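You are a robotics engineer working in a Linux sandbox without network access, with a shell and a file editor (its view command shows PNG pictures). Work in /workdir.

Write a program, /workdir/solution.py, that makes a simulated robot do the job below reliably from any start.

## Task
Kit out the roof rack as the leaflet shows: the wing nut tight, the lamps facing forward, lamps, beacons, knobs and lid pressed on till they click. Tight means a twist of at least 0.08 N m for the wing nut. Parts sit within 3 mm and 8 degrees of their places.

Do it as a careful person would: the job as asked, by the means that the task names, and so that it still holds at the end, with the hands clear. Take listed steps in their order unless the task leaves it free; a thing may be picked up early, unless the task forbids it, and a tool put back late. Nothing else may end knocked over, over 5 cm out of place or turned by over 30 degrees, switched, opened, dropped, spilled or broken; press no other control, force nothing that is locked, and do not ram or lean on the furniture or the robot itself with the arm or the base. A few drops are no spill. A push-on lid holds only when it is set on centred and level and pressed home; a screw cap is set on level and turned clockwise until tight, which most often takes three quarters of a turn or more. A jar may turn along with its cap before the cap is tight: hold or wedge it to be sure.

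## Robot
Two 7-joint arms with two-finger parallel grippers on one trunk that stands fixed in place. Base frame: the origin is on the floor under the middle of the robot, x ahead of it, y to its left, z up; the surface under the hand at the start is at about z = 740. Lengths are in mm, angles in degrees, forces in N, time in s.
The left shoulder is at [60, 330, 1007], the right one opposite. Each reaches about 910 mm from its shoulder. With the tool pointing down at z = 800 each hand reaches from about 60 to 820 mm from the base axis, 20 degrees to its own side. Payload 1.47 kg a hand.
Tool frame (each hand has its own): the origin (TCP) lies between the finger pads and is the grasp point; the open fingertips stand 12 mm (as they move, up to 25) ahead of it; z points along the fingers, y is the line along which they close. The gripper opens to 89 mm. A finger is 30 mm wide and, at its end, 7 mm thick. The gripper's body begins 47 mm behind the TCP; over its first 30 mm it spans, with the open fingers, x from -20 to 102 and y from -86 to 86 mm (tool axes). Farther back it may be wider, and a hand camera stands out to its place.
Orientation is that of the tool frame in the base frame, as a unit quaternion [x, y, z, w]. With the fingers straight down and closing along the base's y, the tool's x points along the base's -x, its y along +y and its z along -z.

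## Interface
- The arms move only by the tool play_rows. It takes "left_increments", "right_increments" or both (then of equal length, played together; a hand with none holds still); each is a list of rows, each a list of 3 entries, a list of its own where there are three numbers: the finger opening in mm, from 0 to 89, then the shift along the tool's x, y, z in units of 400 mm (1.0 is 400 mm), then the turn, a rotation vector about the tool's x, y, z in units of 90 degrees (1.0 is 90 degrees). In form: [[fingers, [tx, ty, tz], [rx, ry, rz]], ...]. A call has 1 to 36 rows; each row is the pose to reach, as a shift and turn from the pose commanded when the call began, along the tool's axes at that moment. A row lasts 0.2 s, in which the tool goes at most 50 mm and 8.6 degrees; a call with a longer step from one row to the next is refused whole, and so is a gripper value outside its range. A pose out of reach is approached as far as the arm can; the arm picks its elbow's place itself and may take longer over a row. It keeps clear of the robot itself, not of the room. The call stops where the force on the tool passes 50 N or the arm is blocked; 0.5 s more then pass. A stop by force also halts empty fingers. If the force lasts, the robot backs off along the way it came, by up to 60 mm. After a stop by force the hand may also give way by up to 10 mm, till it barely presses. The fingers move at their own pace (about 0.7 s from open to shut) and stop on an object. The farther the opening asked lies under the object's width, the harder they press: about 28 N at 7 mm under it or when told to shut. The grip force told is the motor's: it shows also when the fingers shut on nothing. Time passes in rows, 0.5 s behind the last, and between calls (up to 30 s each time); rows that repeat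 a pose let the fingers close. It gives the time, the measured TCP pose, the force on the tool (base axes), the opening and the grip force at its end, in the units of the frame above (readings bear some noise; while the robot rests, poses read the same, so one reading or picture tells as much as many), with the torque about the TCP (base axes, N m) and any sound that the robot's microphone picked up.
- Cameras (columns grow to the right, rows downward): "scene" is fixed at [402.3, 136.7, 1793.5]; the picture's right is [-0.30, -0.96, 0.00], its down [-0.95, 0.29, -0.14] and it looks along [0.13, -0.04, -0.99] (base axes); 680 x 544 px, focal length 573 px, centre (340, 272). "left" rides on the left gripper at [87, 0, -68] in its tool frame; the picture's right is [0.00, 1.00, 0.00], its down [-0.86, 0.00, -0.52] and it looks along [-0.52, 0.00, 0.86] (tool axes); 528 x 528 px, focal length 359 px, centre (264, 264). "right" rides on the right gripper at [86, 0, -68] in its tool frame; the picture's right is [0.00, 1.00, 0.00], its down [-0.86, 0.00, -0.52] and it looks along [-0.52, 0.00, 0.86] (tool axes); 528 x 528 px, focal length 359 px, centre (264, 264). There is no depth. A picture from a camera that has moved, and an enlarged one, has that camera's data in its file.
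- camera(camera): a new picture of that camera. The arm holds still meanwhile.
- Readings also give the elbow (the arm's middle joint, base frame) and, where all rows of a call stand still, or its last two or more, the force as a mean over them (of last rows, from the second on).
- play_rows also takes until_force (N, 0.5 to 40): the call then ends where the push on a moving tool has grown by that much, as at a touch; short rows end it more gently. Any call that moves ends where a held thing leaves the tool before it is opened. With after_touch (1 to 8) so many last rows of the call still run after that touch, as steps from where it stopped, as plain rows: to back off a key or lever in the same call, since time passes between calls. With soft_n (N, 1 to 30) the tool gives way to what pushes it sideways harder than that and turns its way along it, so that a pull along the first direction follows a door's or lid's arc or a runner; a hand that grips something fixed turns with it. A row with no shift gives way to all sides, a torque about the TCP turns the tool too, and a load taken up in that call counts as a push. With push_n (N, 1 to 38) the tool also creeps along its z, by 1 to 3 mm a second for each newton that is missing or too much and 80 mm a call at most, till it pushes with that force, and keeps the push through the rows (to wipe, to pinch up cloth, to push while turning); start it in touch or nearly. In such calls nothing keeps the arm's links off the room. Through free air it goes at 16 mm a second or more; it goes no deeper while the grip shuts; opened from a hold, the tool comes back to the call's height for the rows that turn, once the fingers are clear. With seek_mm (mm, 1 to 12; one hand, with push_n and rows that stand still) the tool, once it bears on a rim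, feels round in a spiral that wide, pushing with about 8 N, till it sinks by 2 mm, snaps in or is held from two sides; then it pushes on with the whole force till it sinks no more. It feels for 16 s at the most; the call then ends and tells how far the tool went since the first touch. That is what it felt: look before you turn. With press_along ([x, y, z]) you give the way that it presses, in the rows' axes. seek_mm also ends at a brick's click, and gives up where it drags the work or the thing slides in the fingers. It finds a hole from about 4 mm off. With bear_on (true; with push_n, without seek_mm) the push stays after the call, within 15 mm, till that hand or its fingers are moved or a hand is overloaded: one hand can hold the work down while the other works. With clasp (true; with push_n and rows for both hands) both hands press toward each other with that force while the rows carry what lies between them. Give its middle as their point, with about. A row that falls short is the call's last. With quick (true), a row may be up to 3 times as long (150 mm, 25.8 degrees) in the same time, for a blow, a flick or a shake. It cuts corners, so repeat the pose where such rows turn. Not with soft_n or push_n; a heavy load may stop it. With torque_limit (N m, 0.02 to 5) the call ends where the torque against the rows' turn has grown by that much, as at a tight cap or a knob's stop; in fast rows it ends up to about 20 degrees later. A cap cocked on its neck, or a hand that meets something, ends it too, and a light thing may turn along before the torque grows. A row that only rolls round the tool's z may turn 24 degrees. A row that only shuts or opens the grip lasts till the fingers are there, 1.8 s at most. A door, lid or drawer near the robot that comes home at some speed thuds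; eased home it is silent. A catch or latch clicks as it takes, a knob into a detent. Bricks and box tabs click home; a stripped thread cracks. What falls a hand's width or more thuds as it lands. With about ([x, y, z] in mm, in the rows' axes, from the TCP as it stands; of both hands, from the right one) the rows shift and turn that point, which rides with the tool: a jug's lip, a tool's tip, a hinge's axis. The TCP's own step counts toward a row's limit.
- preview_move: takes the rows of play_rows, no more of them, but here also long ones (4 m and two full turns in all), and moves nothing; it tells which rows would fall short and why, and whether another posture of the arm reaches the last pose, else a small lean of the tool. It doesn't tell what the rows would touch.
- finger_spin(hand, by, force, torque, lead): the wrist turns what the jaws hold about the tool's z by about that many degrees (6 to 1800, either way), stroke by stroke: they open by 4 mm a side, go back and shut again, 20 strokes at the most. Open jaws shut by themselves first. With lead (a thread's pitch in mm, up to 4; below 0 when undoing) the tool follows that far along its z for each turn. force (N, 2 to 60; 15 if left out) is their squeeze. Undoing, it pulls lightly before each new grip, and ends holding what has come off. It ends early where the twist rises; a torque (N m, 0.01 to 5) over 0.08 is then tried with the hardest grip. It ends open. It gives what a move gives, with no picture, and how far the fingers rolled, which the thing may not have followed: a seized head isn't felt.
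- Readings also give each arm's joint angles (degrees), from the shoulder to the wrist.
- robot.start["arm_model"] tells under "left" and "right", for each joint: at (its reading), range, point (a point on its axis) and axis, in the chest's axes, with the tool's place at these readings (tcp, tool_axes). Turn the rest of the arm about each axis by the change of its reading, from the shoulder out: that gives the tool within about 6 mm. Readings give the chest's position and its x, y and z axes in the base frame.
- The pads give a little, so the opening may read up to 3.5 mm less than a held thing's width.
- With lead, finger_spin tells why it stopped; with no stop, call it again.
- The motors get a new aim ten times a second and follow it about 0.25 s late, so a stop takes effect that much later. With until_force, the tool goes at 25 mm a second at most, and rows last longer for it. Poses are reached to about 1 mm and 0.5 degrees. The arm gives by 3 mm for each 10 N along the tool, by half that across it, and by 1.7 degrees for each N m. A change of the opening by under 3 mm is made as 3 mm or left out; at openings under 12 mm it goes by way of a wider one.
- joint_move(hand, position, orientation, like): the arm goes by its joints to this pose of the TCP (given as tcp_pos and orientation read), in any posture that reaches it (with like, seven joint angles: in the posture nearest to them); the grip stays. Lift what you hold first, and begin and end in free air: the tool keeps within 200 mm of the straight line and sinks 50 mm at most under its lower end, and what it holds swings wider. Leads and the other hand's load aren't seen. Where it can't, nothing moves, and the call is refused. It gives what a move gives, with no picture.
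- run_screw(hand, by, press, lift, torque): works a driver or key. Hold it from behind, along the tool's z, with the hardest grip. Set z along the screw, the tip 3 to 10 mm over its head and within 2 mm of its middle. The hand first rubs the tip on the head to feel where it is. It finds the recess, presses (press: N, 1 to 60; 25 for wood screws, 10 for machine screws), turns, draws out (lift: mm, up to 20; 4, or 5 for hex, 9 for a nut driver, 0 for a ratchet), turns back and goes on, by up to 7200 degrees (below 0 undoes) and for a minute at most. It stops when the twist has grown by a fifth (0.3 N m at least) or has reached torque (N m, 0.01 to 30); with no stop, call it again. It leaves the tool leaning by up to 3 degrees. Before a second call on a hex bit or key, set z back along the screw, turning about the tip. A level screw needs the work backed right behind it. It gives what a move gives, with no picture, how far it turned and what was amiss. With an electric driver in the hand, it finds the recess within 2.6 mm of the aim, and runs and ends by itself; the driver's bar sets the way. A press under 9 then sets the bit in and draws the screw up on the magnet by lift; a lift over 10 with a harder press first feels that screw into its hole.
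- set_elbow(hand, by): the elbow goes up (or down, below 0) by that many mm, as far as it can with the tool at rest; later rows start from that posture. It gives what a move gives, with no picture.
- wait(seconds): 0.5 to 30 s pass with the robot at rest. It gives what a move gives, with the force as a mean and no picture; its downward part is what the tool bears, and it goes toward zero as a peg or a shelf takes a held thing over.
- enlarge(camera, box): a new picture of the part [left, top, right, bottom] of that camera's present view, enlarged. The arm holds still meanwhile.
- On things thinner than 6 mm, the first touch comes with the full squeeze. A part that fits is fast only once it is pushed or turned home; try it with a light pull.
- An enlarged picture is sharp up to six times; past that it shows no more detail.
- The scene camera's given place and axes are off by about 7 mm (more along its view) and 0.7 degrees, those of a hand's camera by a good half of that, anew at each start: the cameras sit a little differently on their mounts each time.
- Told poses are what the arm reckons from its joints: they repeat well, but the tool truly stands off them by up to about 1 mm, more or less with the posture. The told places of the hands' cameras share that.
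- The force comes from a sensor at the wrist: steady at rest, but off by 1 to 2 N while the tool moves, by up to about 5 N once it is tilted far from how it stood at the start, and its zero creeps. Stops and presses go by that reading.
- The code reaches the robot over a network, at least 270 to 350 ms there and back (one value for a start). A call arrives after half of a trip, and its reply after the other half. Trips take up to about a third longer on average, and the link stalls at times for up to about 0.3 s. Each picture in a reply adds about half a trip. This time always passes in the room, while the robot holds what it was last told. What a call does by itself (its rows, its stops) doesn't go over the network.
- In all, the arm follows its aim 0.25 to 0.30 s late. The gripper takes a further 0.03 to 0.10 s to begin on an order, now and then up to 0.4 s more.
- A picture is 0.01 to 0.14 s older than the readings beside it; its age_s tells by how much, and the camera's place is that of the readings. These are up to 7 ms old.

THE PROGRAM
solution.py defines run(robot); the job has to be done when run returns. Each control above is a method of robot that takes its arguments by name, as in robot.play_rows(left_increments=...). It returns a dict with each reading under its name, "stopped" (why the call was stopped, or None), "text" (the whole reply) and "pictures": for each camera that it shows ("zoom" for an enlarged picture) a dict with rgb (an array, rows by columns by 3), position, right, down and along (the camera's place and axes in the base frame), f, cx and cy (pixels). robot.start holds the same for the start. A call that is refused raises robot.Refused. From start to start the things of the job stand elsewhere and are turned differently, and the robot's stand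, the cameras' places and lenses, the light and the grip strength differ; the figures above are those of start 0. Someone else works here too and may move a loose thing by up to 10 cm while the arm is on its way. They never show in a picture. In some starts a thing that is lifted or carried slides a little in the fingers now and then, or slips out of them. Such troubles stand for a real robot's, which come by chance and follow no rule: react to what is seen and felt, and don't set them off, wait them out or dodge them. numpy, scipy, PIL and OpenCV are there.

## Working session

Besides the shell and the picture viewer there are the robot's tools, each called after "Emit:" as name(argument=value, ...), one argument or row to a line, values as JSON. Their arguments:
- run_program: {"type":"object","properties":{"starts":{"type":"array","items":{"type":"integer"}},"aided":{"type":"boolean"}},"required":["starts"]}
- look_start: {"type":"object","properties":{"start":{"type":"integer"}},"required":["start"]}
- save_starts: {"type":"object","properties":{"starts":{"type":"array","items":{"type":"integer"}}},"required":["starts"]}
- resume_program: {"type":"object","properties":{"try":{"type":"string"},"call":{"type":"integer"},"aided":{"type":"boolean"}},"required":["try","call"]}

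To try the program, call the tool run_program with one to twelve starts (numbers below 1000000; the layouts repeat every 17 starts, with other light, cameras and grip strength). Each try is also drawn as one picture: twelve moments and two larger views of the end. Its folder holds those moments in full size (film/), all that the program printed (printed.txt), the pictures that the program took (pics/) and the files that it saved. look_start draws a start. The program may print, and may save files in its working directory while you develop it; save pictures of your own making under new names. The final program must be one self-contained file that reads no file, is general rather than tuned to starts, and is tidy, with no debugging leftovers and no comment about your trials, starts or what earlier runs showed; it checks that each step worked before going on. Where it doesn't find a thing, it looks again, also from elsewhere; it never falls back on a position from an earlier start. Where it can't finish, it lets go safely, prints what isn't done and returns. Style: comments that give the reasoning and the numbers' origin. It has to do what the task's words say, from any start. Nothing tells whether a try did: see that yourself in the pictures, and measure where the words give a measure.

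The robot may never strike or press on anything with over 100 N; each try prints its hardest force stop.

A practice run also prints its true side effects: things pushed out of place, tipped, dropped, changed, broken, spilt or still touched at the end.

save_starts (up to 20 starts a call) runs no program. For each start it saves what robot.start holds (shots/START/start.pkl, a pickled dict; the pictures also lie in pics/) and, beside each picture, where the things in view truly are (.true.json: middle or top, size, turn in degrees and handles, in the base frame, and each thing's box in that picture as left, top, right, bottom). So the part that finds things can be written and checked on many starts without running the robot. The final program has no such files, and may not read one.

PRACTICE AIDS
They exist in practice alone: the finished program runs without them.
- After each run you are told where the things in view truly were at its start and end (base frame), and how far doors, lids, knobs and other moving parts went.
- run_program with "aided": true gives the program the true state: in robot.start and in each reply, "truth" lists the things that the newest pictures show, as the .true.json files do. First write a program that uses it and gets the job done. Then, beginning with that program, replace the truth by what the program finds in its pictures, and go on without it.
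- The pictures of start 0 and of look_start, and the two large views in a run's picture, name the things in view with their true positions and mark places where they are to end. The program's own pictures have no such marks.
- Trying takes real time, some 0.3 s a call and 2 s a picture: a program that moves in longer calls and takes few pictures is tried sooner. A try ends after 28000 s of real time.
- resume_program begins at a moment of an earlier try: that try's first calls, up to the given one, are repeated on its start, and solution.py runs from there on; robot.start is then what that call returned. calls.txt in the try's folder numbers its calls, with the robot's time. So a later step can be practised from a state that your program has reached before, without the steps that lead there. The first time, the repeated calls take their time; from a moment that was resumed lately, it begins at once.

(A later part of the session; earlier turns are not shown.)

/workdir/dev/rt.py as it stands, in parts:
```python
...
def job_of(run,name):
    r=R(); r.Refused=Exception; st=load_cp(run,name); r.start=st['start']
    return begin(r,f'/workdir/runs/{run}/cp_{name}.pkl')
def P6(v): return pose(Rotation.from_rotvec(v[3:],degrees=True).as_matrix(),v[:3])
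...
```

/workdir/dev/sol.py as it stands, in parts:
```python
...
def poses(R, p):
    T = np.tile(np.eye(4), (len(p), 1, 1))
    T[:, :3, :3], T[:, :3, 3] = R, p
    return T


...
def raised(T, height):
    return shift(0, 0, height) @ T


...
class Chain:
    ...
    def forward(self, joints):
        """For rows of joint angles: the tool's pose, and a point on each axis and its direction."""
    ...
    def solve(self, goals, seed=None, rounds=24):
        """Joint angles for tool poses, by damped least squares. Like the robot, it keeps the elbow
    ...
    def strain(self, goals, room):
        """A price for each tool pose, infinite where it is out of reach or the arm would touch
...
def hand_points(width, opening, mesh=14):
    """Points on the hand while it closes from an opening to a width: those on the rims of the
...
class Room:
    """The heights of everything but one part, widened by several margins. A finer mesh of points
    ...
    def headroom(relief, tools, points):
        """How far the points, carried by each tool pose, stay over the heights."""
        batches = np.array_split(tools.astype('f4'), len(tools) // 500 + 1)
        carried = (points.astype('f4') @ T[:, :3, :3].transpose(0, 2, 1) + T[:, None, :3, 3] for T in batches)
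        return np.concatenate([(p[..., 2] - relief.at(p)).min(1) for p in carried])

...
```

```bash
cd /workdir/dev && export OMP_NUM_THREADS=1 OPENBLAS_NUM_THREADS=1 && cat > /tmp/t1.py <<'E'
import sys; sys.path.insert(0,'/workdir/dev')
from rt import *
job=job_of('028_start123','906'); arm=job.arms[1]; room=Room(job.scene)
b=P6([711.02,-199.59,812.64,-177.84,6.18,23.41])
for T in b, raised(b,-34),raised(b,20),raised(b,50):
    j,ok,_=arm.chain.solve(T[None]); print(np.degrees(j).round(),ok,arm.chain.strain(T[None],room))
print(np.degrees(arm.joints))
a=arm.tool
end,reached,_=arm.chain.solve(b[None]); share=np.linspace(0,1,41)[:,None]; blend=arm.joints+share*(end-arm.joints)
points=np.vstack([p[::3] for p in hand_points(89,89)]); line=a[:3,3]+share*(b[:3,3]-a[:3,3])
for bow in 0,.3,.6,1:
    path=poses(arm.chain.forward(blend)[0][:,:3,:3],line+bow*np.sin(np.pi*share)*(arm.chain.ease-line)); path[0],path[-1]=a,b
    lift=(15-room.headroom(room.roomy,path,points)).clip(0); print(lift.round()); lift=ndimage.maximum_filter1d(lift,5)
    height=path[:,2,3]+lift
    path[:,2,3]=np.minimum(np.maximum.accumulate(height),np.maximum.accumulate(height[::-1])[::-1])
    joints,fine,_=arm.chain.solve(path,blend); print(bow,fine*1,np.abs(np.diff(joints[:,3:],axis=0)).max(1).round(1)); print(np.degrees(joints[-3:]).round())
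E
python /tmp/t1.py
```

```text
[[ 11.  78. -10.  26.  14. 101.  13.]] [False] [inf]
[[ 12.  79. -12.  26.  15.  96.  12.]] [False] [inf]
[[ 11.  77.  -9.  26.  12. 104.  13.]] [False] [inf]
[[ 10.  77.  -6.  26.  10. 109.  14.]] [False] [inf]
[ 34.6  -7.1 -16.4 119.4  -2.1  67.2  13. ]
[0. 0. 0. 0. 0. 0. 0. 0. 0. 0. 0. 0. 0. 0. 0. 0. 0. 0. 0. 0. 0. 0. 0. 0. 0. 0. 0. 0. 0. 0. 0. 0. 0. 0. 0. 0. 0. 0. 0. 0. 0.]
0 [1 1 1 1 1 1 1 1 1 1 1 1 1 1 1 1 1 1 1 1 1 1 1 1 1 1 1 1 1 1 1 1 1 1 1 0 0 0 0 0 0] [0.  0.  0.  0.  0.  0.  0.  0.  0.  0.  0.  0.  0.  0.  0.  0.  0.  0.  0.  0.  0.  0.  0.  0.  0.  0.1 0.1 0.1 0.1 0.1 0.1 0.1 0.1 0.2 0.1 0.1 0.2 0.9 1.2 1.4]
[[ 11. 118.   9.  26.   2. 172.  25.]
 [ 14. 118.  29.  26.  47. 178.  92.]
 [ 11.  78. -12.  26.  15. 101.  13.]]
[0. 0. 0. 0. 0. 0. 0. 0. 0. 0. 0. 0. 0. 0. 0. 0. 0. 0. 0. 0. 0. 0. 0. 0. 0. 0. 0. 0. 0. 0. 0. 0. 0. 0. 0. 0. 0. 0. 0. 0. 0.]
0.3 [1 1 1 1 1 1 1 1 1 1 1 1 1 1 1 1 1 1 1 1 1 1 1 1 1 1 1 1 1 1 1 1 1 1 1 1 1 0 0 0 0] [0.  0.  0.  0.  0.  0.  0.  0.  0.  0.  0.  0.  0.  0.  0.  0.  0.  0.  0.  0.  0.  0.  0.  0.  0.  0.  0.  0.  0.1 0.1 0.1 0.1 0.1 0.1 0.1 0.2 0.2 0.2 1.  1.3]
[[ 10.  83.  -0.  26.   5. 122.  18.]
 [ 15. 118.  17.  26.  11. 178.  41.]
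 [ 11.  78. -12.  26.  15. 101.  13.]]
[0. 0. 0. 0. 0. 0. 0. 0. 0. 0. 0. 0. 0. 0. 0. 0. 0. 0. 0. 0. 0. 0. 0. 0. 0. 0. 0. 0. 0. 0. 0. 0. 0. 0. 0. 0. 0. 0. 0. 0. 0.]
0.6 [1 1 1 1 1 1 1 1 1 1 1 1 1 1 1 1 1 1 1 1 1 1 1 1 1 1 1 1 1 1 1 1 1 1 1 1 1 1 0 0 0] [0.  0.  0.  0.  0.  0.  0.  0.  0.  0.  0.  0.  0.  0.  0.  0.  0.  0.  0.  0.  0.  0.  0.  0.  0.  0.  0.  0.  0.  0.1 0.1 0.1 0.1 0.1 0.1 0.2 0.3 0.2 0.9 1.1]
[[ 11.  79.  -6.  26.  10. 114.  17.]
 [ 11. 115.   8.  26.   2. 166.  24.]
 [ 11.  78. -12.  26.  15. 101.  13.]]
[0. 0. 0. 0. 0. 0. 0. 0. 0. 0. 0. 0. 0. 0. 0. 0. 0. 0. 0. 0. 0. 0. 0. 0. 0. 0. 0. 0. 0. 0. 0. 0. 0. 0. 0. 0. 0. 0. 0. 0. 0.]
1 [1 1 1 1 1 1 1 1 1 1 1 1 1 1 1 1 1 1 1 1 1 1 1 1 1 1 1 1 1 1 1 1 1 1 1 1 1 1 1 0 0] [0.  0.  0.  0.  0.  0.  0.  0.  0.  0.  0.  0.  0.  0.  0.  0.  0.  0.  0.  0.  0.  0.  0.  0.  0.  0.  0.  0.  0.  0.  0.1 0.1 0.1 0.1 0.1 0.1 0.2 0.5 0.3 0.5]
[[ 15.  70. -19.  26.  20. 107.  13.]
 [ 10.  87.   1.  26.   4. 127.  19.]
 [ 11.  78. -12.  26.  15. 101.  13.]]
```

```bash
cd /workdir && cat dev/lg.sh; W=190 dev/lg.sh 028_start123 545 645 a | cut -c1-200
```

```text
#!/bin/bash
# lg.sh run lo hi [all]
if [ -z "$4" ]; then awk -F'[# ]' -v a=$2 -v b=$3 '$2>=a && $2<=b' /workdir/runs/$1/log.txt | grep -v '    \. ' | sed 's| r[0-9/]* | |; s/  */ /g; s/\[ /[/g' | cut -c1-${W:-200}
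else awk -F'[# ]' -v a=$2 -v b=$3 '$2>=a && $2<=b' /workdir/runs/$1/log.txt | sed 's| r[0-9/]* | |; s/  */ /g; s/\[ /[/g; s/stopped in row/STOP/; s/ (\(left\|right\) hand)//; s/the force on the tool changed by as much as was asked/touch/' | cut -c1-${W:-220}; fi
#545 t1243 glance 545 [1.36 0.83 0.04 0.01 -0.01 0.2 ] 0.57 155.44
#547 t1249 . r [523.7 128.1 849.1] tilt [-0.3 -0. ] gap 88.8 0.1 F [-0.3 -0.6 -0.1] M [0.09, -0.04, -0.02] stops so far: 3
#548 t1249 look beacon [546, 548] [517.02 122.64 759.53] tilt 0.0 yaw 151 c0.99 e0.87 ('beacon', [0.0, 0.6, -0.5], 0, 150.0)
#548 t1249 home? beacon [-263.17 216.82 -33.77 -0. 0. 0.78]
#548 t1249 move beacon right 13.36 15.5 True [520.63 121.73 782.39 173.59 -21.4 30.61] [784.38 -92.47 816.16 -173.2 -23.05 -30.54]
#549 t1255 . r [520.8 120.7 819.7] tilt [19. -4.6] gap 88.8 0.1 F [0.2 -0.1 0.5] M [0.04, 0.04, -0.02] stops so far: 3
#550 t1255 hover beacon [550] [517.25 122.5 759.55] tilt 0.1 yaw 166 c0.98 e0.90 [0.23 -0.13 0.02 -0. 0.06 0.01] ('beacon', [0.2, 0.5, -0.4], 0, 150.0)
#551 t1257 . r [520.3 121.2 809. ] tilt [19. -4.9] gap 22.4 0.0 F [0. -0.4 0.4] M [0.08, -0.01, 0.01] stops so far: 3
#552 t1259 . r [521.5 122.2 782. ] tilt [19. -4.9] gap 22.4 0.0 F [-0.1 -0.3 0.3] M [0.06, -0.02, -0.01] stops so far: 3
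#553 t1261 . r [521.4 122. 782. ] tilt [19. -4.9] gap 15.9 19.1 F [-0.1 -0.1 0.4] M [0.04, -0.01, -0.01] stops so far: 3
#554 t1262 . r [520.9 122.4 809.4] tilt [19. -4.9] gap 15.9 19.6 F [-0.3 -0.1 0.2] M [0.03, -0.05, -0.02] stops so far: 3
#555 t1266 . r [785.8 -92.6 833.7] tilt [19.1 5.3] gap 15.9 19.3 F [-0.1 -0.5 0.5] M [0.08, 0.0, 0.01] stops so far: 3
#556 t1266 slid? (-0.08, 0.77) (-0.08, 0.78)
#556 t1266 held beacon [556] [782.32 -93.45 811.49] tilt 0.2 yaw -165 c-0.08 e0.77 [0.26 0.02 -0.26 0.04 -0.22 0.02] ('beacon', [0.3, 0.6, -0.5], 0, 179.0)
#557 t1266 glance 557 [0.17 -0.02 -0.03 0. 0. 0.09] 0.67 161.86
#558 t1269 . r [784.3 -92.9 827.9] tilt [19. 5.3] gap 15.9 18.8 F [0.2 -0.5 0.3] M [0.09, 0.03, 0.01] stops so far: 3
#559 t1271 . r [784.3 -91.9 825. ] tilt [19.2 4.7] gap 15.9 19.4 F [-0.1 -0.7 0.1] M [0.11, -0.01, 0.02] stops so far: 3
#560 t1273 . r [785.8 -92.5 822.8] tilt [19. 5.5] gap 15.9 19.8 F [0. 0. 0.4] M [0.0, 0.01, -0.02] STOP 5: touch stops so far: 3
#560 t1273 high [-0.89 0.44 7.41 -0.16 -0.09 0.54]
#561 t1275 . r [786. -92.4 822.9] tilt [19.3 5.4] gap 15.9 18.9 F [-0.6 -0.7 5.8] M [0.01, 0.11, -0.01] stops so far: 3
#561 t1275 high [-1.3 0.46 7.49 -0.02 0.24 0.4 ]
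#562 t1277 . r [785.9 -92.4 822.9] tilt [19.5 5.5] gap 15.9 18.9 F [-0.7 -0.5 9.8] M [-0.07, 0.14, -0.02] stops so far: 3
#562 t1277 high [-1.35 0.41 7.47 -0.08 0.49 0.54]
#563 t1277 slid? (-0.17, 0.76) (-0.16, 0.77)
#563 t1277 held beacon [563] [782.4 -93.31 800.82] tilt 0.1 yaw -164 c-0.17 e0.76 [0.16 0. -0.11 -0.03 -0.37 -0.01] ('beacon', [0.4, 0.7, -0.2], 0, 179.0)
#563 t1277 high [-1.3 0.37 7.55 -0.02 0.13 0.46]
#564 t1282 . r [785. -95.5 816.2] tilt [19.5 5.7] gap 15.9 19.6 F [1.2 0.1 1. ] M [0.03, 0.1, 0.03] STOP 2: it sank and bears again, or is held from two sides the right tool went since the f
#564 t1282 high [0.3 3. 0.92 -0.32 0.14 0.34]
#564 t1282 mounted beacon True
#565 t1283 . r [784.9 -95.6 816.1] tilt [19.5 5.7] gap 20.0 0.0 F [0.4 -0.2 0.6] M [0.04, 0.07, -0.01] stops so far: 3
#566 t1285 . r [784.5 -95.5 844. ] tilt [19.5 5.8] gap 20.0 0.0 F [0.5 0. 0.2] M [0.01, 0.06, -0.01] stops so far: 3
#567 t1288 . r [758.5 -95.5 879.8] tilt [14.2 4.9] gap 88.8 0.1 F [-0.1 0.3 -0.4] M [-0.02, -0.03, -0.03] stops so far: 3
#568 t1288 glance 568 [-0.51 -0.08 0.05 -0. 0.01 -0.11] 0.81 207.03
#570 t1295 . r [760.8 -111. 880.8] tilt [14.1 4.2] gap 88.8 0.0 F [0.3 -0.4 0.5] M [0.06, 0.05, 0.01] stops so far: 3
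#571 t1296 . r [761.8 -111.9 879.9] tilt [14.4 4.6] gap 88.8 0.0 F [-0.3 0. 0.3] M [0.0, -0.05, -0.03] stops so far: 3
#572 t1296 look beacon [569, 572] [781.75 -96.07 794.01] tilt 0.0 yaw -165 c0.96 e0.82 ('beacon', [0.8, 0.9, 0.0], 0, 178.0)
#572 t1296 home? beacon [1.31 -2.49 0.7 -0. -0. -0.2 ]
#573 t1299 . r [760.7 -111.5 880.1] tilt [13.9 4.5] gap 88.8 0.0 F [0.4 0.4 0. ] M [-0.05, 0.06, -0.03] stops so far: 3
#574 t1299 glance 574 [0.46 0.3 -1.44 0.02 -0.02 0.14] 0.61 422.41
#576 t1306 . r [758.9 -95.7 879.7] tilt [14.2 4.8] gap 88.8 0.1 F [0.3 -0.5 0.2] M [0.07, 0.04, 0.0] stops so far: 3
#577 t1307 . r [758.6 -94.6 881.2] tilt [13.9 4.5] gap 88.8 0.0 F [0.3 0.4 0.1] M [-0.05, 0.03, -0.04] stops so far: 3
#578 t1307 look beacon [575, 578] [781.68 -96.14 793.9 ] tilt 0.0 yaw 2 c0.96 e0.82 ('beacon', [0.7, 0.9, -0.1], 0, 178.0)
#578 t1307 home? beacon [0.61 -3.14 0.6 -0. -0. 1.31]
#578 t1307 move beacon right 14.24 15.5 True [782.06 -96.03 817.15 -172.67 -25.17 -30.45] [781.45 -93. 816.54 -177.22 -0.43 -31.25]
#579 t1313 . r [782.2 -95.3 853.6] tilt [18.6 5.3] gap 88.8 0.1 F [0.5 -0.3 0.5] M [0.05, 0.09, 0.0] stops so far: 3
#580 t1313 hover beacon [580] [781.68 -96.04 793.91] tilt 0.0 yaw -163 c0.95 e0.77 [-0. 0.1 0.01 -0.03 0.02 0.02] ('beacon', [0.7, 1.0, -0.1], 0, 178.0)
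#581 t1316 . r [781.5 -96.6 843.7] tilt [19.2 5.4] gap 22.7 0.0 F [0.2 -0.3 0.7] M [0.05, 0.05, 0.0] stops so far: 3
#582 t1318 . r [781.7 -95.6 816.6] tilt [18.5 5.8] gap 22.7 0.0 F [-0.1 -0.4 0.1] M [0.05, 0.0, -0.01] stops so far: 3
#583 t1319 . r [782.5 -96.1 817. ] tilt [18.7 5.8] gap 15.1 16.0 F [-0.1 -0.9 0.1] M [0.03, -0.02, -0.01] stops so far: 3
#584 t1321 . r [781.7 -95. 843.3] tilt [18.8 5.7] gap 15.1 16.0 F [-0.8 0.5 -3.4] M [0.02, -0.04, -0.01] stops so far: 3
#585 t1322 . r [782.9 -95.4 836.1] tilt [19.4 0. ] gap 14.9 16.6 F [2.3 -1.9 -2. ] M [0.08, -0.03, 0.02] stops so far: 3
#586 t1322 slid? (0.13, 0.69) (0.12, 0.7)
#586 t1322 held beacon [586] [781.75 -94.04 812.6 ] tilt 3.7 yaw 180 c0.13 e0.69 [0.12 0.01 -0.09 0.04 3.92 0.01] ('beacon', [0.8, 1.0, 0.6], 5, 163.0)
#587 t1322 glance 587 [-2.17 -2.78 0.3 0.01 -0.02 0.7 ] 0.65 115.24
#588 t1326 . r [781.7 -94.3 830. ] tilt [16. 0.1] gap 14.9 15.4 F [1.4 -1.4 -1. ] M [0.08, 0.1, 0.01] stops so far: 3
#589 t1327 . r [781.8 -94.1 824.2] tilt [15.5 0. ] gap 14.9 16.0 F [1.7 -1.2 -1.7] M [-0.02, 0.0, -0.02] stops so far: 3
#590 t1329 . r [782.6 -94.5 817.2] tilt [16. 0.] gap 14.9 16.0 F [0.9 -0.9 -1.1] M [0.03, -0.02, 0.0] STOP 7: touch stops so far: 3
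#590 t1329 high [-0.73 0.35 0.68 0.21 0.13 0.03]
#590 t1329 high [-0.73 0.35 0.68 0.21 0.13 0.03]
#590 t1329 high [-0.73 0.35 0.68 0.21 0.13 0.03]
#590 t1329 high [-0.73 0.35 0.68 0.21 0.13 0.03]
#590 t1329 high [-0.73 0.35 0.68 0.21 0.13 0.03]
#590 t1329 mounted beacon False
#591 t1330 . r [782.6 -93.4 817.5] tilt [16. 0.] gap 20.0 0.0 F [-0.1 -0.5 0.8] M [0.08, 0.0, 0.0] stops so far: 3
#592 t1332 . r [781.7 -93.7 843.8] tilt [16. 0.] gap 20.0 0.2 F [0.1 -0.7 0.2] M [0.11, -0.01, 0.0] stops so far: 3
#593 t1336 . r [783.9 -98.8 845.2] tilt [13.1 4.8] gap 0.0 19.3 F [0.4 -0.3 0.5] M [0.05, 0.06, 0.0] stops so far: 3
#594 t1338 . r [783. -97.4 834.7] tilt [13.2 4.2] gap 0.0 19.2 F [0.4 -0.4 0.8] M [0.07, 0.08, -0.01] stops so far: 3
#595 t1340 . r [783.4 -99. 830. ] tilt [13.2 4.2] gap 0.0 19.2 F [0.4 -0.3 1.3] M [0.04, 0.09, -0.01] STOP 6: touch stops so far: 3
#596 t1342 . r [783.5 -98.9 829.6] tilt [13.7 4.5] gap 0.0 19.6 F [-1.3 -1.7 10.6] M [0.11, 0.19, 0.03] stops so far: 3
#597 t1344 . r [783.5 -98.9 829.3] tilt [13.9 5.1] gap 0.0 19.3 F [0.6 -0.4 16.5] M [0.14, 0.05, -0.02] stops so far: 3
#598 t1346 . r [783.4 -99.2 828.9] tilt [14.3 5.8] gap 0.0 19.1 F [0.8 -0.9 24.8] M [0.2, 0.07, 0.0] stops so far: 3
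#599 t1349 . r [784.2 -99.5 829.4] tilt [14.6 7. ] gap 0.0 18.7 F [-1.1 -0.9 3.1] M [0.05, 0.11, 0.0] STOP 6: the arm was blocked (hand on something outside) stops so far: 4
#600 t1351 . r [783.7 -99.5 829.5] tilt [14.6 6.9] gap 0.0 19.2 F [0. -0.1 0.6] M [0.03, 0.05, -0.01] stops so far: 4
#600 t1351 pressed False 1 [0.44 -1.28 -1.22] 14.0
#601 t1353 . r [783.2 -99. 851. ] tilt [13.1 4.1] gap 0.0 19.2 F [0.7 0. 0.3] M [0.01, 0.1, -0.02] stops so far: 4
#602 t1355 . r [755.2 -94.5 880.9] tilt [14.2 4.7] gap 88.8 0.2 F [0.1 -0.5 0.1] M [0.08, 0.02, 0.0] stops so far: 4
#603 t1355 glance 603 [-1.91 0.39 -0.27 0.01 0.03 0.22] 0.87 208.93
#605 t1363 . r [759.5 -110.5 879.1] tilt [14. 4.6] gap 88.8 0.0 F [-0.3 0. 0.2] M [-0.01, -0.04, -0.03] stops so far: 4
#606 t1363 look beacon [604, 606] [780.77 -94.52 793.87] tilt 0.0 yaw 1 c0.94 e0.81 ('beacon', [0.8, 0.5, -0.1], 0, 163.0)
#606 t1363 home? beacon [1.34 -2.38 0.57 -0. -0. 0.35]
#606 t1363 move beacon right 14.03 15.5 True [784.38 -95.43 816.73 173.56 -21.54 30.6 ] [783. -91.17 816.16 -173.07 -23.56 -30.52]
#607 t1369 . r [784.8 -94.9 853.9] tilt [19.1 -4.9] gap 88.8 0.1 F [0.4 -0.4 0.2] M [0.05, 0.07, 0.0] stops so far: 4
#608 t1369 hover beacon [608] [780.79 -94.58 793.87] tilt 0.0 yaw 166 c1.00 e0.77 [0.02 -0.05 0. 0.01 0.02 -0.07] ('beacon', [0.8, 0.4, -0.1], 0, 163.0)
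#609 t1371 . r [784.2 -95. 843. ] tilt [19. -5.] gap 22.4 0.1 F [-0.2 0.4 0.3] M [-0.04, -0.03, -0.03] stops so far: 4
#610 t1374 . r [783.7 -95.5 817.1] tilt [19. -5.] gap 22.4 0.1 F [0.2 -0.6 0.1] M [0.1, 0.03, 0.01] stops so far: 4
#611 t1375 . r [783.6 -95.3 816.9] tilt [18.9 -4.4] gap 15.7 18.3 F [0. 0.3 0.4] M [0.05, 0.01, -0.03] stops so far: 4
#612 t1376 . r [785.1 -95.8 842.9] tilt [18.8 -5. ] gap 15.7 18.3 F [-0.9 0.6 -3.2] M [0.02, -0.07, -0.01] stops so far: 4
#613 t1378 . r [782. -91.3 834.9] tilt [19.4 4.9] gap 14.9 16.6 F [0.8 -0.8 -2.3] M [0.03, -0.03, -0.01] stops so far: 4
#614 t1378 slid? (0.03, 0.69) (0.07, 0.7)
#614 t1378 held beacon [614] [779.26 -91.97 810.65] tilt 2.1 yaw -165 c0.03 e0.69 [-0.51 -0.13 0.72 0.1 1.63 0.04] ('beacon', [0.3, 1.0, -0.3], 4, -175.0)
#615 t1378 glance 615 [0.32 -0.73 -0.04 -0. 0.01 -0.18] 0.45 155.98
#615 t1378 wide [-2.57 -4.34 0.25 0.01 -0.02 1.11] 0.73 145.15
#616 t1381 . r [782. -94.1 830.3] tilt [17.1 4.9] gap 14.9 16.3 F [2.3 -1.2 -1.6] M [0.03, 0.11, -0.02] stops so far: 4
#617 t1383 . r [782. -93.2 826.2] tilt [17. 5.4] gap 14.9 16.6 F [3. -1.4 -2. ] M [0.02, 0.05, -0.02] stops so far: 4
#618 t1385 . r [782.2 -93.1 818. ] tilt [17.6 5.3] gap 14.9 15.8 F [0.8 -1.6 0.3] M [0.07, 0.01, 0.0] STOP 8: touch stops so far: 4
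#618 t1385 high [-0.54 -0.07 0.66 -0.17 0.38 -0.05]
#618 t1385 high [-0.54 -0.07 0.66 -0.17 0.38 -0.05]
#618 t1385 high [-0.54 -0.07 0.66 -0.17 0.38 -0.05]
#618 t1385 high [-0.54 -0.07 0.66 -0.17 0.38 -0.05]
#618 t1385 high [-0.54 -0.07 0.66 -0.17 0.38 -0.05]
#618 t1385 mounted beacon False
#619 t1386 . r [781.2 -92.2 818. ] tilt [17.6 4.8] gap 20.0 0.1 F [0.2 -0.5 0.2] M [0.08, 0.02, 0.0] stops so far: 4
#620 t1388 . r [781.4 -92.5 844. ] tilt [17.6 4.8] gap 20.0 0.1 F [0.6 -0.4 -0.1] M [0.06, 0.07, -0.01] stops so far: 4
#621 t1392 . r [782. -98.7 845.2] tilt [13.2 4.3] gap 0.0 19.4 F [0.1 -0.2 0.4] M [0.03, 0.03, -0.01] stops so far: 4
#622 t1394 . r [781.8 -97.7 834.9] tilt [13.2 4.5] gap 0.0 19.6 F [0.4 0. 0.1] M [0.01, 0.05, -0.02] stops so far: 4
#623 t1396 . r [782.2 -98.8 830.1] tilt [13.2 4.5] gap 0.0 19.8 F [-0.6 0. 1.2] M [-0.02, -0.02, -0.02] STOP 6: touch stops so far: 4
#624 t1398 . r [782.6 -98.8 829.6] tilt [13.3 4.9] gap 0.0 19.6 F [-0.3 -0.2 10.6] M [0.12, 0.07, -0.01] stops so far: 4
#625 t1400 . r [782.7 -98.7 829.5] tilt [13.6 5.4] gap 0.0 19.6 F [0.3 -0.3 16.5] M [0.12, 0.07, -0.01] stops so far: 4
#626 t1402 . r [782.6 -99. 829.1] tilt [14. 6.1] gap 0.0 18.7 F [0.5 -0.4 24.6] M [0.12, 0.1, -0.01] stops so far: 4
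#627 t1404 . r [783.3 -99.5 829.6] tilt [14. 7.2] gap 0.0 19.3 F [-1.5 -0.5 3.7] M [0.03, 0.14, 0.0] STOP 6: the arm was blocked (hand on something outside) stops so far: 5
#628 t1407 . r [783.4 -99.4 829.6] tilt [14. 7.1] gap 0.0 19.3 F [0.2 -0.4 1. ] M [0.08, 0.02, 0.0] stops so far: 5
#628 t1407 pressed False 1 [1.48 -0.92 -1.07] 14.0
#629 t1408 . r [781.4 -98.7 851.6] tilt [13.3 4.3] gap 0.0 19.1 F [0.2 0. -0.1] M [0.01, 0.02, -0.03] stops so far: 5
#630 t1410 . r [752.3 -93.8 879. ] tilt [13.9 4.5] gap 88.8 0.0 F [0.3 -0.5 -0.3] M [0.07, 0.03, 0.0] stops so far: 5
#631 t1410 glance 631 [0.75 0.98 -0.41 0.05 0.02 -0.56] 0.89 215.84
#633 t1418 . r [758.2 -109.2 879.4] tilt [14.3 4.8] gap 88.8 0.0 F [0. 0.4 0.1] M [-0.02, -0.02, -0.04] stops so far: 5
#634 t1418 look beacon [632, 634] [779.36 -94.09 793.83] tilt 0.0 yaw -166 c0.94 e0.81 ('beacon', [0.4, -0.1, -0.2], 0, -175.0)
#634 t1418 home? beacon [1.13 0.28 0.53 -0. -0. -1.92]
#635 t1426 . r [782.6 -98.3 844.9] tilt [13. 4.3] gap 0.0 19.3 F [-0.1 -0.4 0.2] M [0.05, -0.04, -0.01] stops so far: 5
#636 t1427 . r [782.3 -97.3 834.4] tilt [13.1 4.1] gap 0.0 19.5 F [0.3 -0.2 0.6] M [0.03, 0.05, -0.01] stops so far: 5
#637 t1429 . r [782.9 -98.5 830.2] tilt [13.4 4.8] gap 0.0 18.6 F [0.3 -0.3 0.4] M [0.02, 0.07, -0.01] STOP 7: touch stops so far: 5
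#638 t1431 . r [783.1 -98.2 829.7] tilt [13.8 4.8] gap 0.0 18.6 F [-0.4 -0.2 11.1] M [0.07, 0.09, 0.0] stops so far: 5
#639 t1433 . r [783. -98.2 829.5] tilt [14.2 5.3] gap 0.0 19.3 F [-0.6 -0.8 17.6] M [0.15, 0.1, 0.0] stops so far: 5
#640 t1435 . r [782.9 -98.7 829.2] tilt [14.4 6.4] gap 0.0 18.9 F [0.8 -0.8 24.6] M [0.19, 0.11, 0.0] stops so far: 5
#641 t1438 . r [783.6 -98.8 829.7] tilt [14.6 7.4] gap 0.0 19.1 F [-0.3 -0.6 3.1] M [0.08, 0.03, 0.0] STOP 6: the arm was blocked (hand on something outside) stops so far: 6
#642 t1440 . r [783.3 -98.9 830.6] tilt [14.6 7.1] gap 0.0 19.1 F [0.7 -0.2 0.1] M [0.03, 0.11, -0.01] stops so far: 6
#642 t1440 pressed True 2 [0.79 -0.68 0.35] 14.0
#643 t1441 . r [782.9 -99.4 849.6] tilt [13. 4.3] gap 0.0 18.8 F [0.3 -0.4 0.1] M [0.05, 0.03, -0.01] stops so far: 6
#644 t1443 . r [752.8 -93.7 879.2] tilt [14.1 4.9] gap 88.8 0.0 F [0.5 -0.1 0.5] M [0.01, 0.07, -0.02] stops so far: 6
#645 t1443 glance 645 [0.1 0.21 -0.13 0.01 0.02 0.02] 0.88 212.41
```

```bash
cd /workdir && cat dev/rv.py; cat src/c_vision.py
```

```text
import sys,glob,pickle
exec(open('/workdir/dev/sol.py').read()); exec(open('/workdir/dev/hooks.py').read())
def note(*a): print(*a)
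def view_of(run,call,cp=None):
    d=pickle.load(open(f'/workdir/runs/{run}/v/{call:04d}.pkl','rb')); lens=Lens(); lens.mount,lens.grey,lens.offset=d['mount'],d['grey'],d.get('offset',np.zeros(3))
    if cp: a=cp['arms'][d['side']=='right']; lens.mount,lens.grey=a['mount'],a['grey']; lens.offset=a.get('offset',np.zeros(3))
    v=View(dict(d['meta'],rgb=cv2.imdecode(d['png'],1)),lens,d['gap']); v.call=call; v.side=d['side']; v.truth=d['truth']; v.d=d; return v
def calls(run): return sorted(int(f[-8:-4]) for f in glob.glob(f'/workdir/runs/{run}/v/????.pkl'))
def load_cp(run,name):
    st=pickle.load(open(f'/workdir/runs/{run}/cp_{name}.pkl','rb')); st['start']=st.get('start') or pickle.load(open(f'/workdir/runs/{run}/cp_start.pkl','rb')); return st
def trace(*a): pass
def event(run,call):
    f=glob.glob(f'/workdir/runs/{run}/v/{call:04d}_*.pkl')[0]; e=pickle.load(open(f,'rb')); sc=scene_from(e['state'])
    return e,sc,sc.parts[e['part']],[view_of(run,c) for c in e['views']]
def sheet(ims,cols,out='/workdir/view/a.png'):
    ims=list(ims)
    while len(ims)%cols: ims.append(np.zeros_like(ims[0]))
    cv2.imwrite(out,np.vstack([np.hstack(ims[i:i+cols]) for i in range(0,len(ims),cols)]))
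PAL=dict(red=(0,0,255),orange=(0,128,255),yellow=(0,255,255),green=(0,255,0),teal=(200,200,0),blue=(255,0,0),black=(255,0,255),white=(255,255,255))
def classmap(sc,v):
    S=sc.colours(v); im=(v.rgb.mean(2,keepdims=True)*.5+np.zeros(3))
    for n,c in PAL.items():
        a=np.nan_to_num(S[n]).clip(0)[...,None]; im=im*(1-a)+a*np.array(c)
    im[np.isnan(S['black'])]*=[1,.6,.3]
    return im.astype('u1')

def refit(run,call):
    """repeats a logged fit with the present code; returns tag, found, overlay pictures"""
    e,sc,part,V=event(run,call); tag=e['tag']
    if tag=='look':
        spot=part.middle; f=Finder(sc,part,V,spot,least=0).best(part.pose); before=part.pose
    elif tag=='hover':
        before=e['before']; f=Finder(sc,part,V,moved(before,part.kind.shape.middle),least=0).confirm(before)
    else:
        before=e['before']; v=V[0]; l=v.d['load']; v.load=Load(part,*l[1:])
        f=Finder(sc,part,V,moved(before,part.kind.shape.middle),least=0).in_hand(v.tool,inverse(v.tool)@before,-v.load.taken[2,:3])
    sh=part.kind.shape; tr=''
    if f is not None and V[-1].truth:
        t=min(V[-1].truth,key=lambda t:np.linalg.norm(moved(f.pose,sh.middle)-t.get('centre',[0,0,0]))); tr=(t['name'][-8:],(moved(f.pose,sh.middle)-t['centre']).round(1).tolist(),t.get('tilt'),t.get('yaw'))
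    old=e['found']
    txt=f'{run} {call} {tag} {part.kind.name} '+('none' if f is None else f'tilt {angle_between(f.pose[:3,2],Z):.1f} yaw {yaw_of(f.pose):.0f} c{f.colour:.2f} e{f.edges:.2f} cr{credit(f):.2f} {tr} '+('was none' if old is None else f'moved {moved(f.pose,sh.middle)-moved(old[0],sh.middle)}'))
    ims=[cv2.resize(overlay(v,[(sh,before,(0,0,255))]+([(sh,f.pose,(0,255,0))] if f is not None else [])),(352,352),interpolation=cv2.INTER_AREA) for v in V]
    for im,v in zip(ims,V): cv2.putText(im,f'{v.call} {tag}',(4,16),0,.55,(255,255,0),2)
    return txt,f,ims
def events(run): return sorted(int(f.split('/')[-1][:4]) for f in glob.glob(f'/workdir/runs/{run}/v/????_*.pkl'))


# ---------------------------------------------------------------------------------------------
# Pictures, and fitting shapes to their edges.
# ---------------------------------------------------------------------------------------------

class Lens:
    """What has been learnt about one hand's camera: its true place on the hand, its grey, and
    the shift that makes this arm's reckoning agree with the other's."""

    def __init__(self):
        self.mount, self.grey, self.offset = MOUNT, np.full(3, 110.0), np.zeros(3)


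class View:
    """One picture of a hand camera."""

    def __init__(self, picture, lens, gap, load=None):
        axes = Rotation.from_matrix(np.array([picture[k] for k in ('right', 'down', 'along')]).T)
        self.told = pose(axes.as_matrix(), picture['position']) @ inverse(MOUNT)
        self.rgb, self.lens, self.gap, self.load = picture['rgb'], lens, gap, load
        self.f, self.centre = picture['f'], np.array([picture['cx'], picture['cy']])
        self.size = np.array(self.rgb.shape[1::-1])
        self.smooth = cv2.GaussianBlur(self.rgb.astype('f4'), (0, 0), 0.6)
        self.jaws = hull_planes(jaw_pieces(gap))
        self.scores = None

    @property
    def tool(self):
        return shift(self.lens.offset) @ self.told

    @property
    def pose(self):
        return self.tool @ self.lens.mount

    def project(self, points):
        """Pixels of points that are given in the camera's frame."""
        return self.centre + self.f * points[..., :2] / np.maximum(points[..., 2:], 1)

    def pixels(self, points):
        return self.project(moved(inverse(self.pose), points))

    def behind_jaws(self, points):
        """Which points, given in the camera's frame, the fingers hide."""
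        return hidden(self.jaws, moved(self.lens.mount, points), self.lens.mount[:3, 3], 1.0)

    def edges(self, shape, T, reach, veiled):
        """Searches across each edge sample of a shape, posed in the camera's frame, for the
        three strongest edges within reach (mm). An edge counts in full from a contrast of
        5 % a pixel on, so that a hard shadow cannot outweigh the faint edge of a dark thing."""
        index = shape.showing(inverse(T)[:3, 3])
        points = moved(T, shape.points[index])
        scale = self.f / np.maximum(points[:, 2], 1)
        uv = self.project(points)
        tangent = self.project(moved(T, shape.points[index] + shape.along[index])) - uv
        keep = (uv > 3).all(1) & (uv < self.size - 3).all(1) & (np.linalg.norm(tangent, axis=1) > 0.3 * scale)
        keep[keep] = ~veiled(points[keep])
        if not keep.any():
            return None
        index, uv, scale, tangent = index[keep], uv[keep], scale[keep], unit(tangent[keep])
        normal = tangent[:, ::-1] * [1, -1]
        span = reach * np.median(scale) + 2
        step = max(0.5, span / 24)
        across = np.arange(-np.ceil(span / step), np.ceil(span / step) + 1) * step
        profile = 0
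        for along in -1.5, -0.5, 0.5, 1.5:
            at = (uv + along * max(1, step) * tangent - 0.5)[:, None] + across[:, None] * normal[:, None]
            profile = profile + cv2.remap(self.smooth, at.astype('f4'), None, cv2.INTER_LINEAR,
                                          borderMode=cv2.BORDER_REPLICATE) / 4
        slope = np.linalg.norm(ndimage.gaussian_filter1d(profile, 1.3, 1, 1, mode='nearest'), axis=2)
        light = ndimage.uniform_filter1d(profile.mean(2), 9, 1, mode='nearest')[:, 1:-1]
        a, b, c = slope[:, :-2], slope[:, 1:-1], slope[:, 2:]
        contrast = np.where((b > a) & (b >= c), b / (light + 20), 0)
        peak = across[1:-1] + step / 2 * (a - c) / np.minimum(a - 2 * b + c, -1e-6)
        best = np.argsort(-contrast, 1)[:, :3]
        contrast = np.take_along_axis(contrast, best, 1)
        return dict(index=index, uv=uv, normal=normal / scale[:, None], scale=scale,
                    offset=np.take_along_axis(peak, best, 1) / scale[:, None],
                    strength=np.minimum(contrast / 0.05, 1) * (contrast > 0.008), weight=shape.weight[index])


def fit_edges(sights, place, spread, reaches, slide=False):
    """Finds the numbers x for which shapes, posed by place(x), lie on the edges in their pictures.

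    A sight is (view, shape, veiled), and place(x) gives each shape's pose in its camera's frame.
    spread says how far each number is likely to lie from zero; reaches, how far to search in
    each round (mm). With slide, the first round begins with the best of a grid of the first
    three numbers. Returns x, the edge samples found and those sought, a sum for each sight."""
    x, prior = np.zeros(len(spread)), 1 / np.square(spread)
    for reach in reaches:
        poses = place(x)
        nudged = [place(x + 0.02 * e) for e in np.eye(len(x))]
        rows = []
        for k, (view, shape, veiled) in enumerate(sights):
            found = view.edges(shape, poses[k], reach, veiled)
            if found is not None:
                stack = np.array([T[k] for T in nudged])
                points = shape.points[found['index']] @ stack[:, :3, :3].transpose(0, 2, 1) + stack[:, None, :3, 3]
                rate = np.sum((view.project(points) - found['uv']) * found['normal'], 2).T / 0.02
                rows.append([rate, found['offset'], found['strength'], found['weight'], found['scale'],
                             np.full(len(rate), k)])
        if not rows:
            return x, np.zeros(len(sights)), np.zeros(len(sights))
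        rate, offset, strength, weight, scale, owner = map(np.concatenate, zip(*rows))
        blur = 0.7 / scale[:, None]

        def match(change, width):
            trust = strength * np.exp(-0.5 * np.square((offset - (rate @ change)[:, None]) / np.maximum(width, blur)))
            pick = np.arange(len(trust)), trust.argmax(1)
            return offset[pick], trust[pick] * weight

        change, widest = np.zeros(len(x)), reach / 1.5
        if slide:
            steps = np.linspace(-reach, reach, 9) * 0.85
            grid = np.pad(list(itertools.product(steps, steps, steps[::2])), ((0, 0), (0, len(x) - 3)))
            change = max(grid, key=lambda g: match(g, reach / 7)[1].sum())
            widest, slide = reach / 5, False
        for width in np.geomspace(widest, widest / 2.5, 5):
            target, trust = match(change, width)
            # Neighbouring samples err alike, so each is taken to be good to 0.4 mm plus its blur.
            firm = rate.T * trust / (0.4 ** 2 + blur[:, 0] ** 2)
            change = np.linalg.solve(firm @ rate + np.diag(prior), firm @ target - prior * x)
        x = x + change
    return x, np.bincount(owner, match(change, widest / 2)[1], len(sights)), np.bincount(owner, weight, len(sights))


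def finger_sights(views):
    sights = [(view, FINGER, lambda points: np.zeros(len(points), bool)) for view in views for _ in range(2)]
    return sights, [T for view in views for T in finger_poses(view.gap)]


def find_fingers(views):
    """A first place of the camera on the hand, from the fingers in its pictures.
    The task puts the camera's error at about 4 mm and 0.4 degrees."""
    sights, fingers = finger_sights(views)
    x, _, _ = fit_edges(sights, lambda x: [inverse(MOUNT @ nudge(x)) @ T for T in fingers],
                        [4] * 3 + [0.3] * 3, (8, 1.5, 0.8), slide=True)
    return MOUNT @ nudge(x)


def fit_rack(views, veils, rack, spread, reaches, slide=False):
    """Fits the rack's pose alone. Returns it, the edge samples found and those sought."""
    x, found, sought = fit_edges([(view, RACK, veil) for view, veil in zip(views, veils)],
                                 lambda x: [inverse(view.pose) @ rack @ nudge(x) for view in views], spread, reaches, slide)
    return rack @ nudge(x), found.sum(), sought.sum()


def deck_colour(views, rack):
    """The colour of the bare part of the deck."""
    points, colours = moved(rack, box(np.arange(5, 105, 5), np.arange(-30, 70, 5), [0])), []
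    for view in views:
        uv = view.pixels(points).astype(int)
        seen = (uv >= 0).all(1) & (uv < view.size).all(1) & ~view.behind_jaws(moved(inverse(view.pose), points))
        colours.append(view.smooth[uv[seen, 1], uv[seen, 0]])
    return np.median(np.vstack(colours), 0)


def calibrate(views, rack_views, rack, height_spread):
    """Fits the camera's place on the hand and the rack's pose together. The fingers fix where the
    camera sits; the rack, seen from several sides, fixes which way it looks. Each picture may be
    off by the arm's own error of about 0.5 mm. Returns both and the share of the rack's edges found."""
    sights, fingers = finger_sights(views)
    sights += [(view, RACK, view.behind_jaws) for view in rack_views]
    first = views[0].lens.mount

    def place(x):
        to_camera = inverse(first @ nudge(x[6:12]))
        return ([to_camera @ T for T in fingers]
                + [to_camera @ inverse(view.tool @ nudge(error)) @ rack @ nudge(x[:6])
                   for view, error in zip(rack_views, x[12:].reshape(-1, 6))])

    spread = [9, 9, height_spread, 0.15, 0.15, 3] + [3] * 3 + [0.5] * 3 + ([0.4] * 3 + [0.08] * 3) * len(rack_views)
    x, found, sought = fit_edges(sights, place, spread, (2, 1.2, 0.8, 0.6))
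    n = len(fingers)
    return first @ nudge(x[6:12]), rack @ nudge(x[:6]), found[n:].sum() / max(sought[n:].sum(), 1)
```

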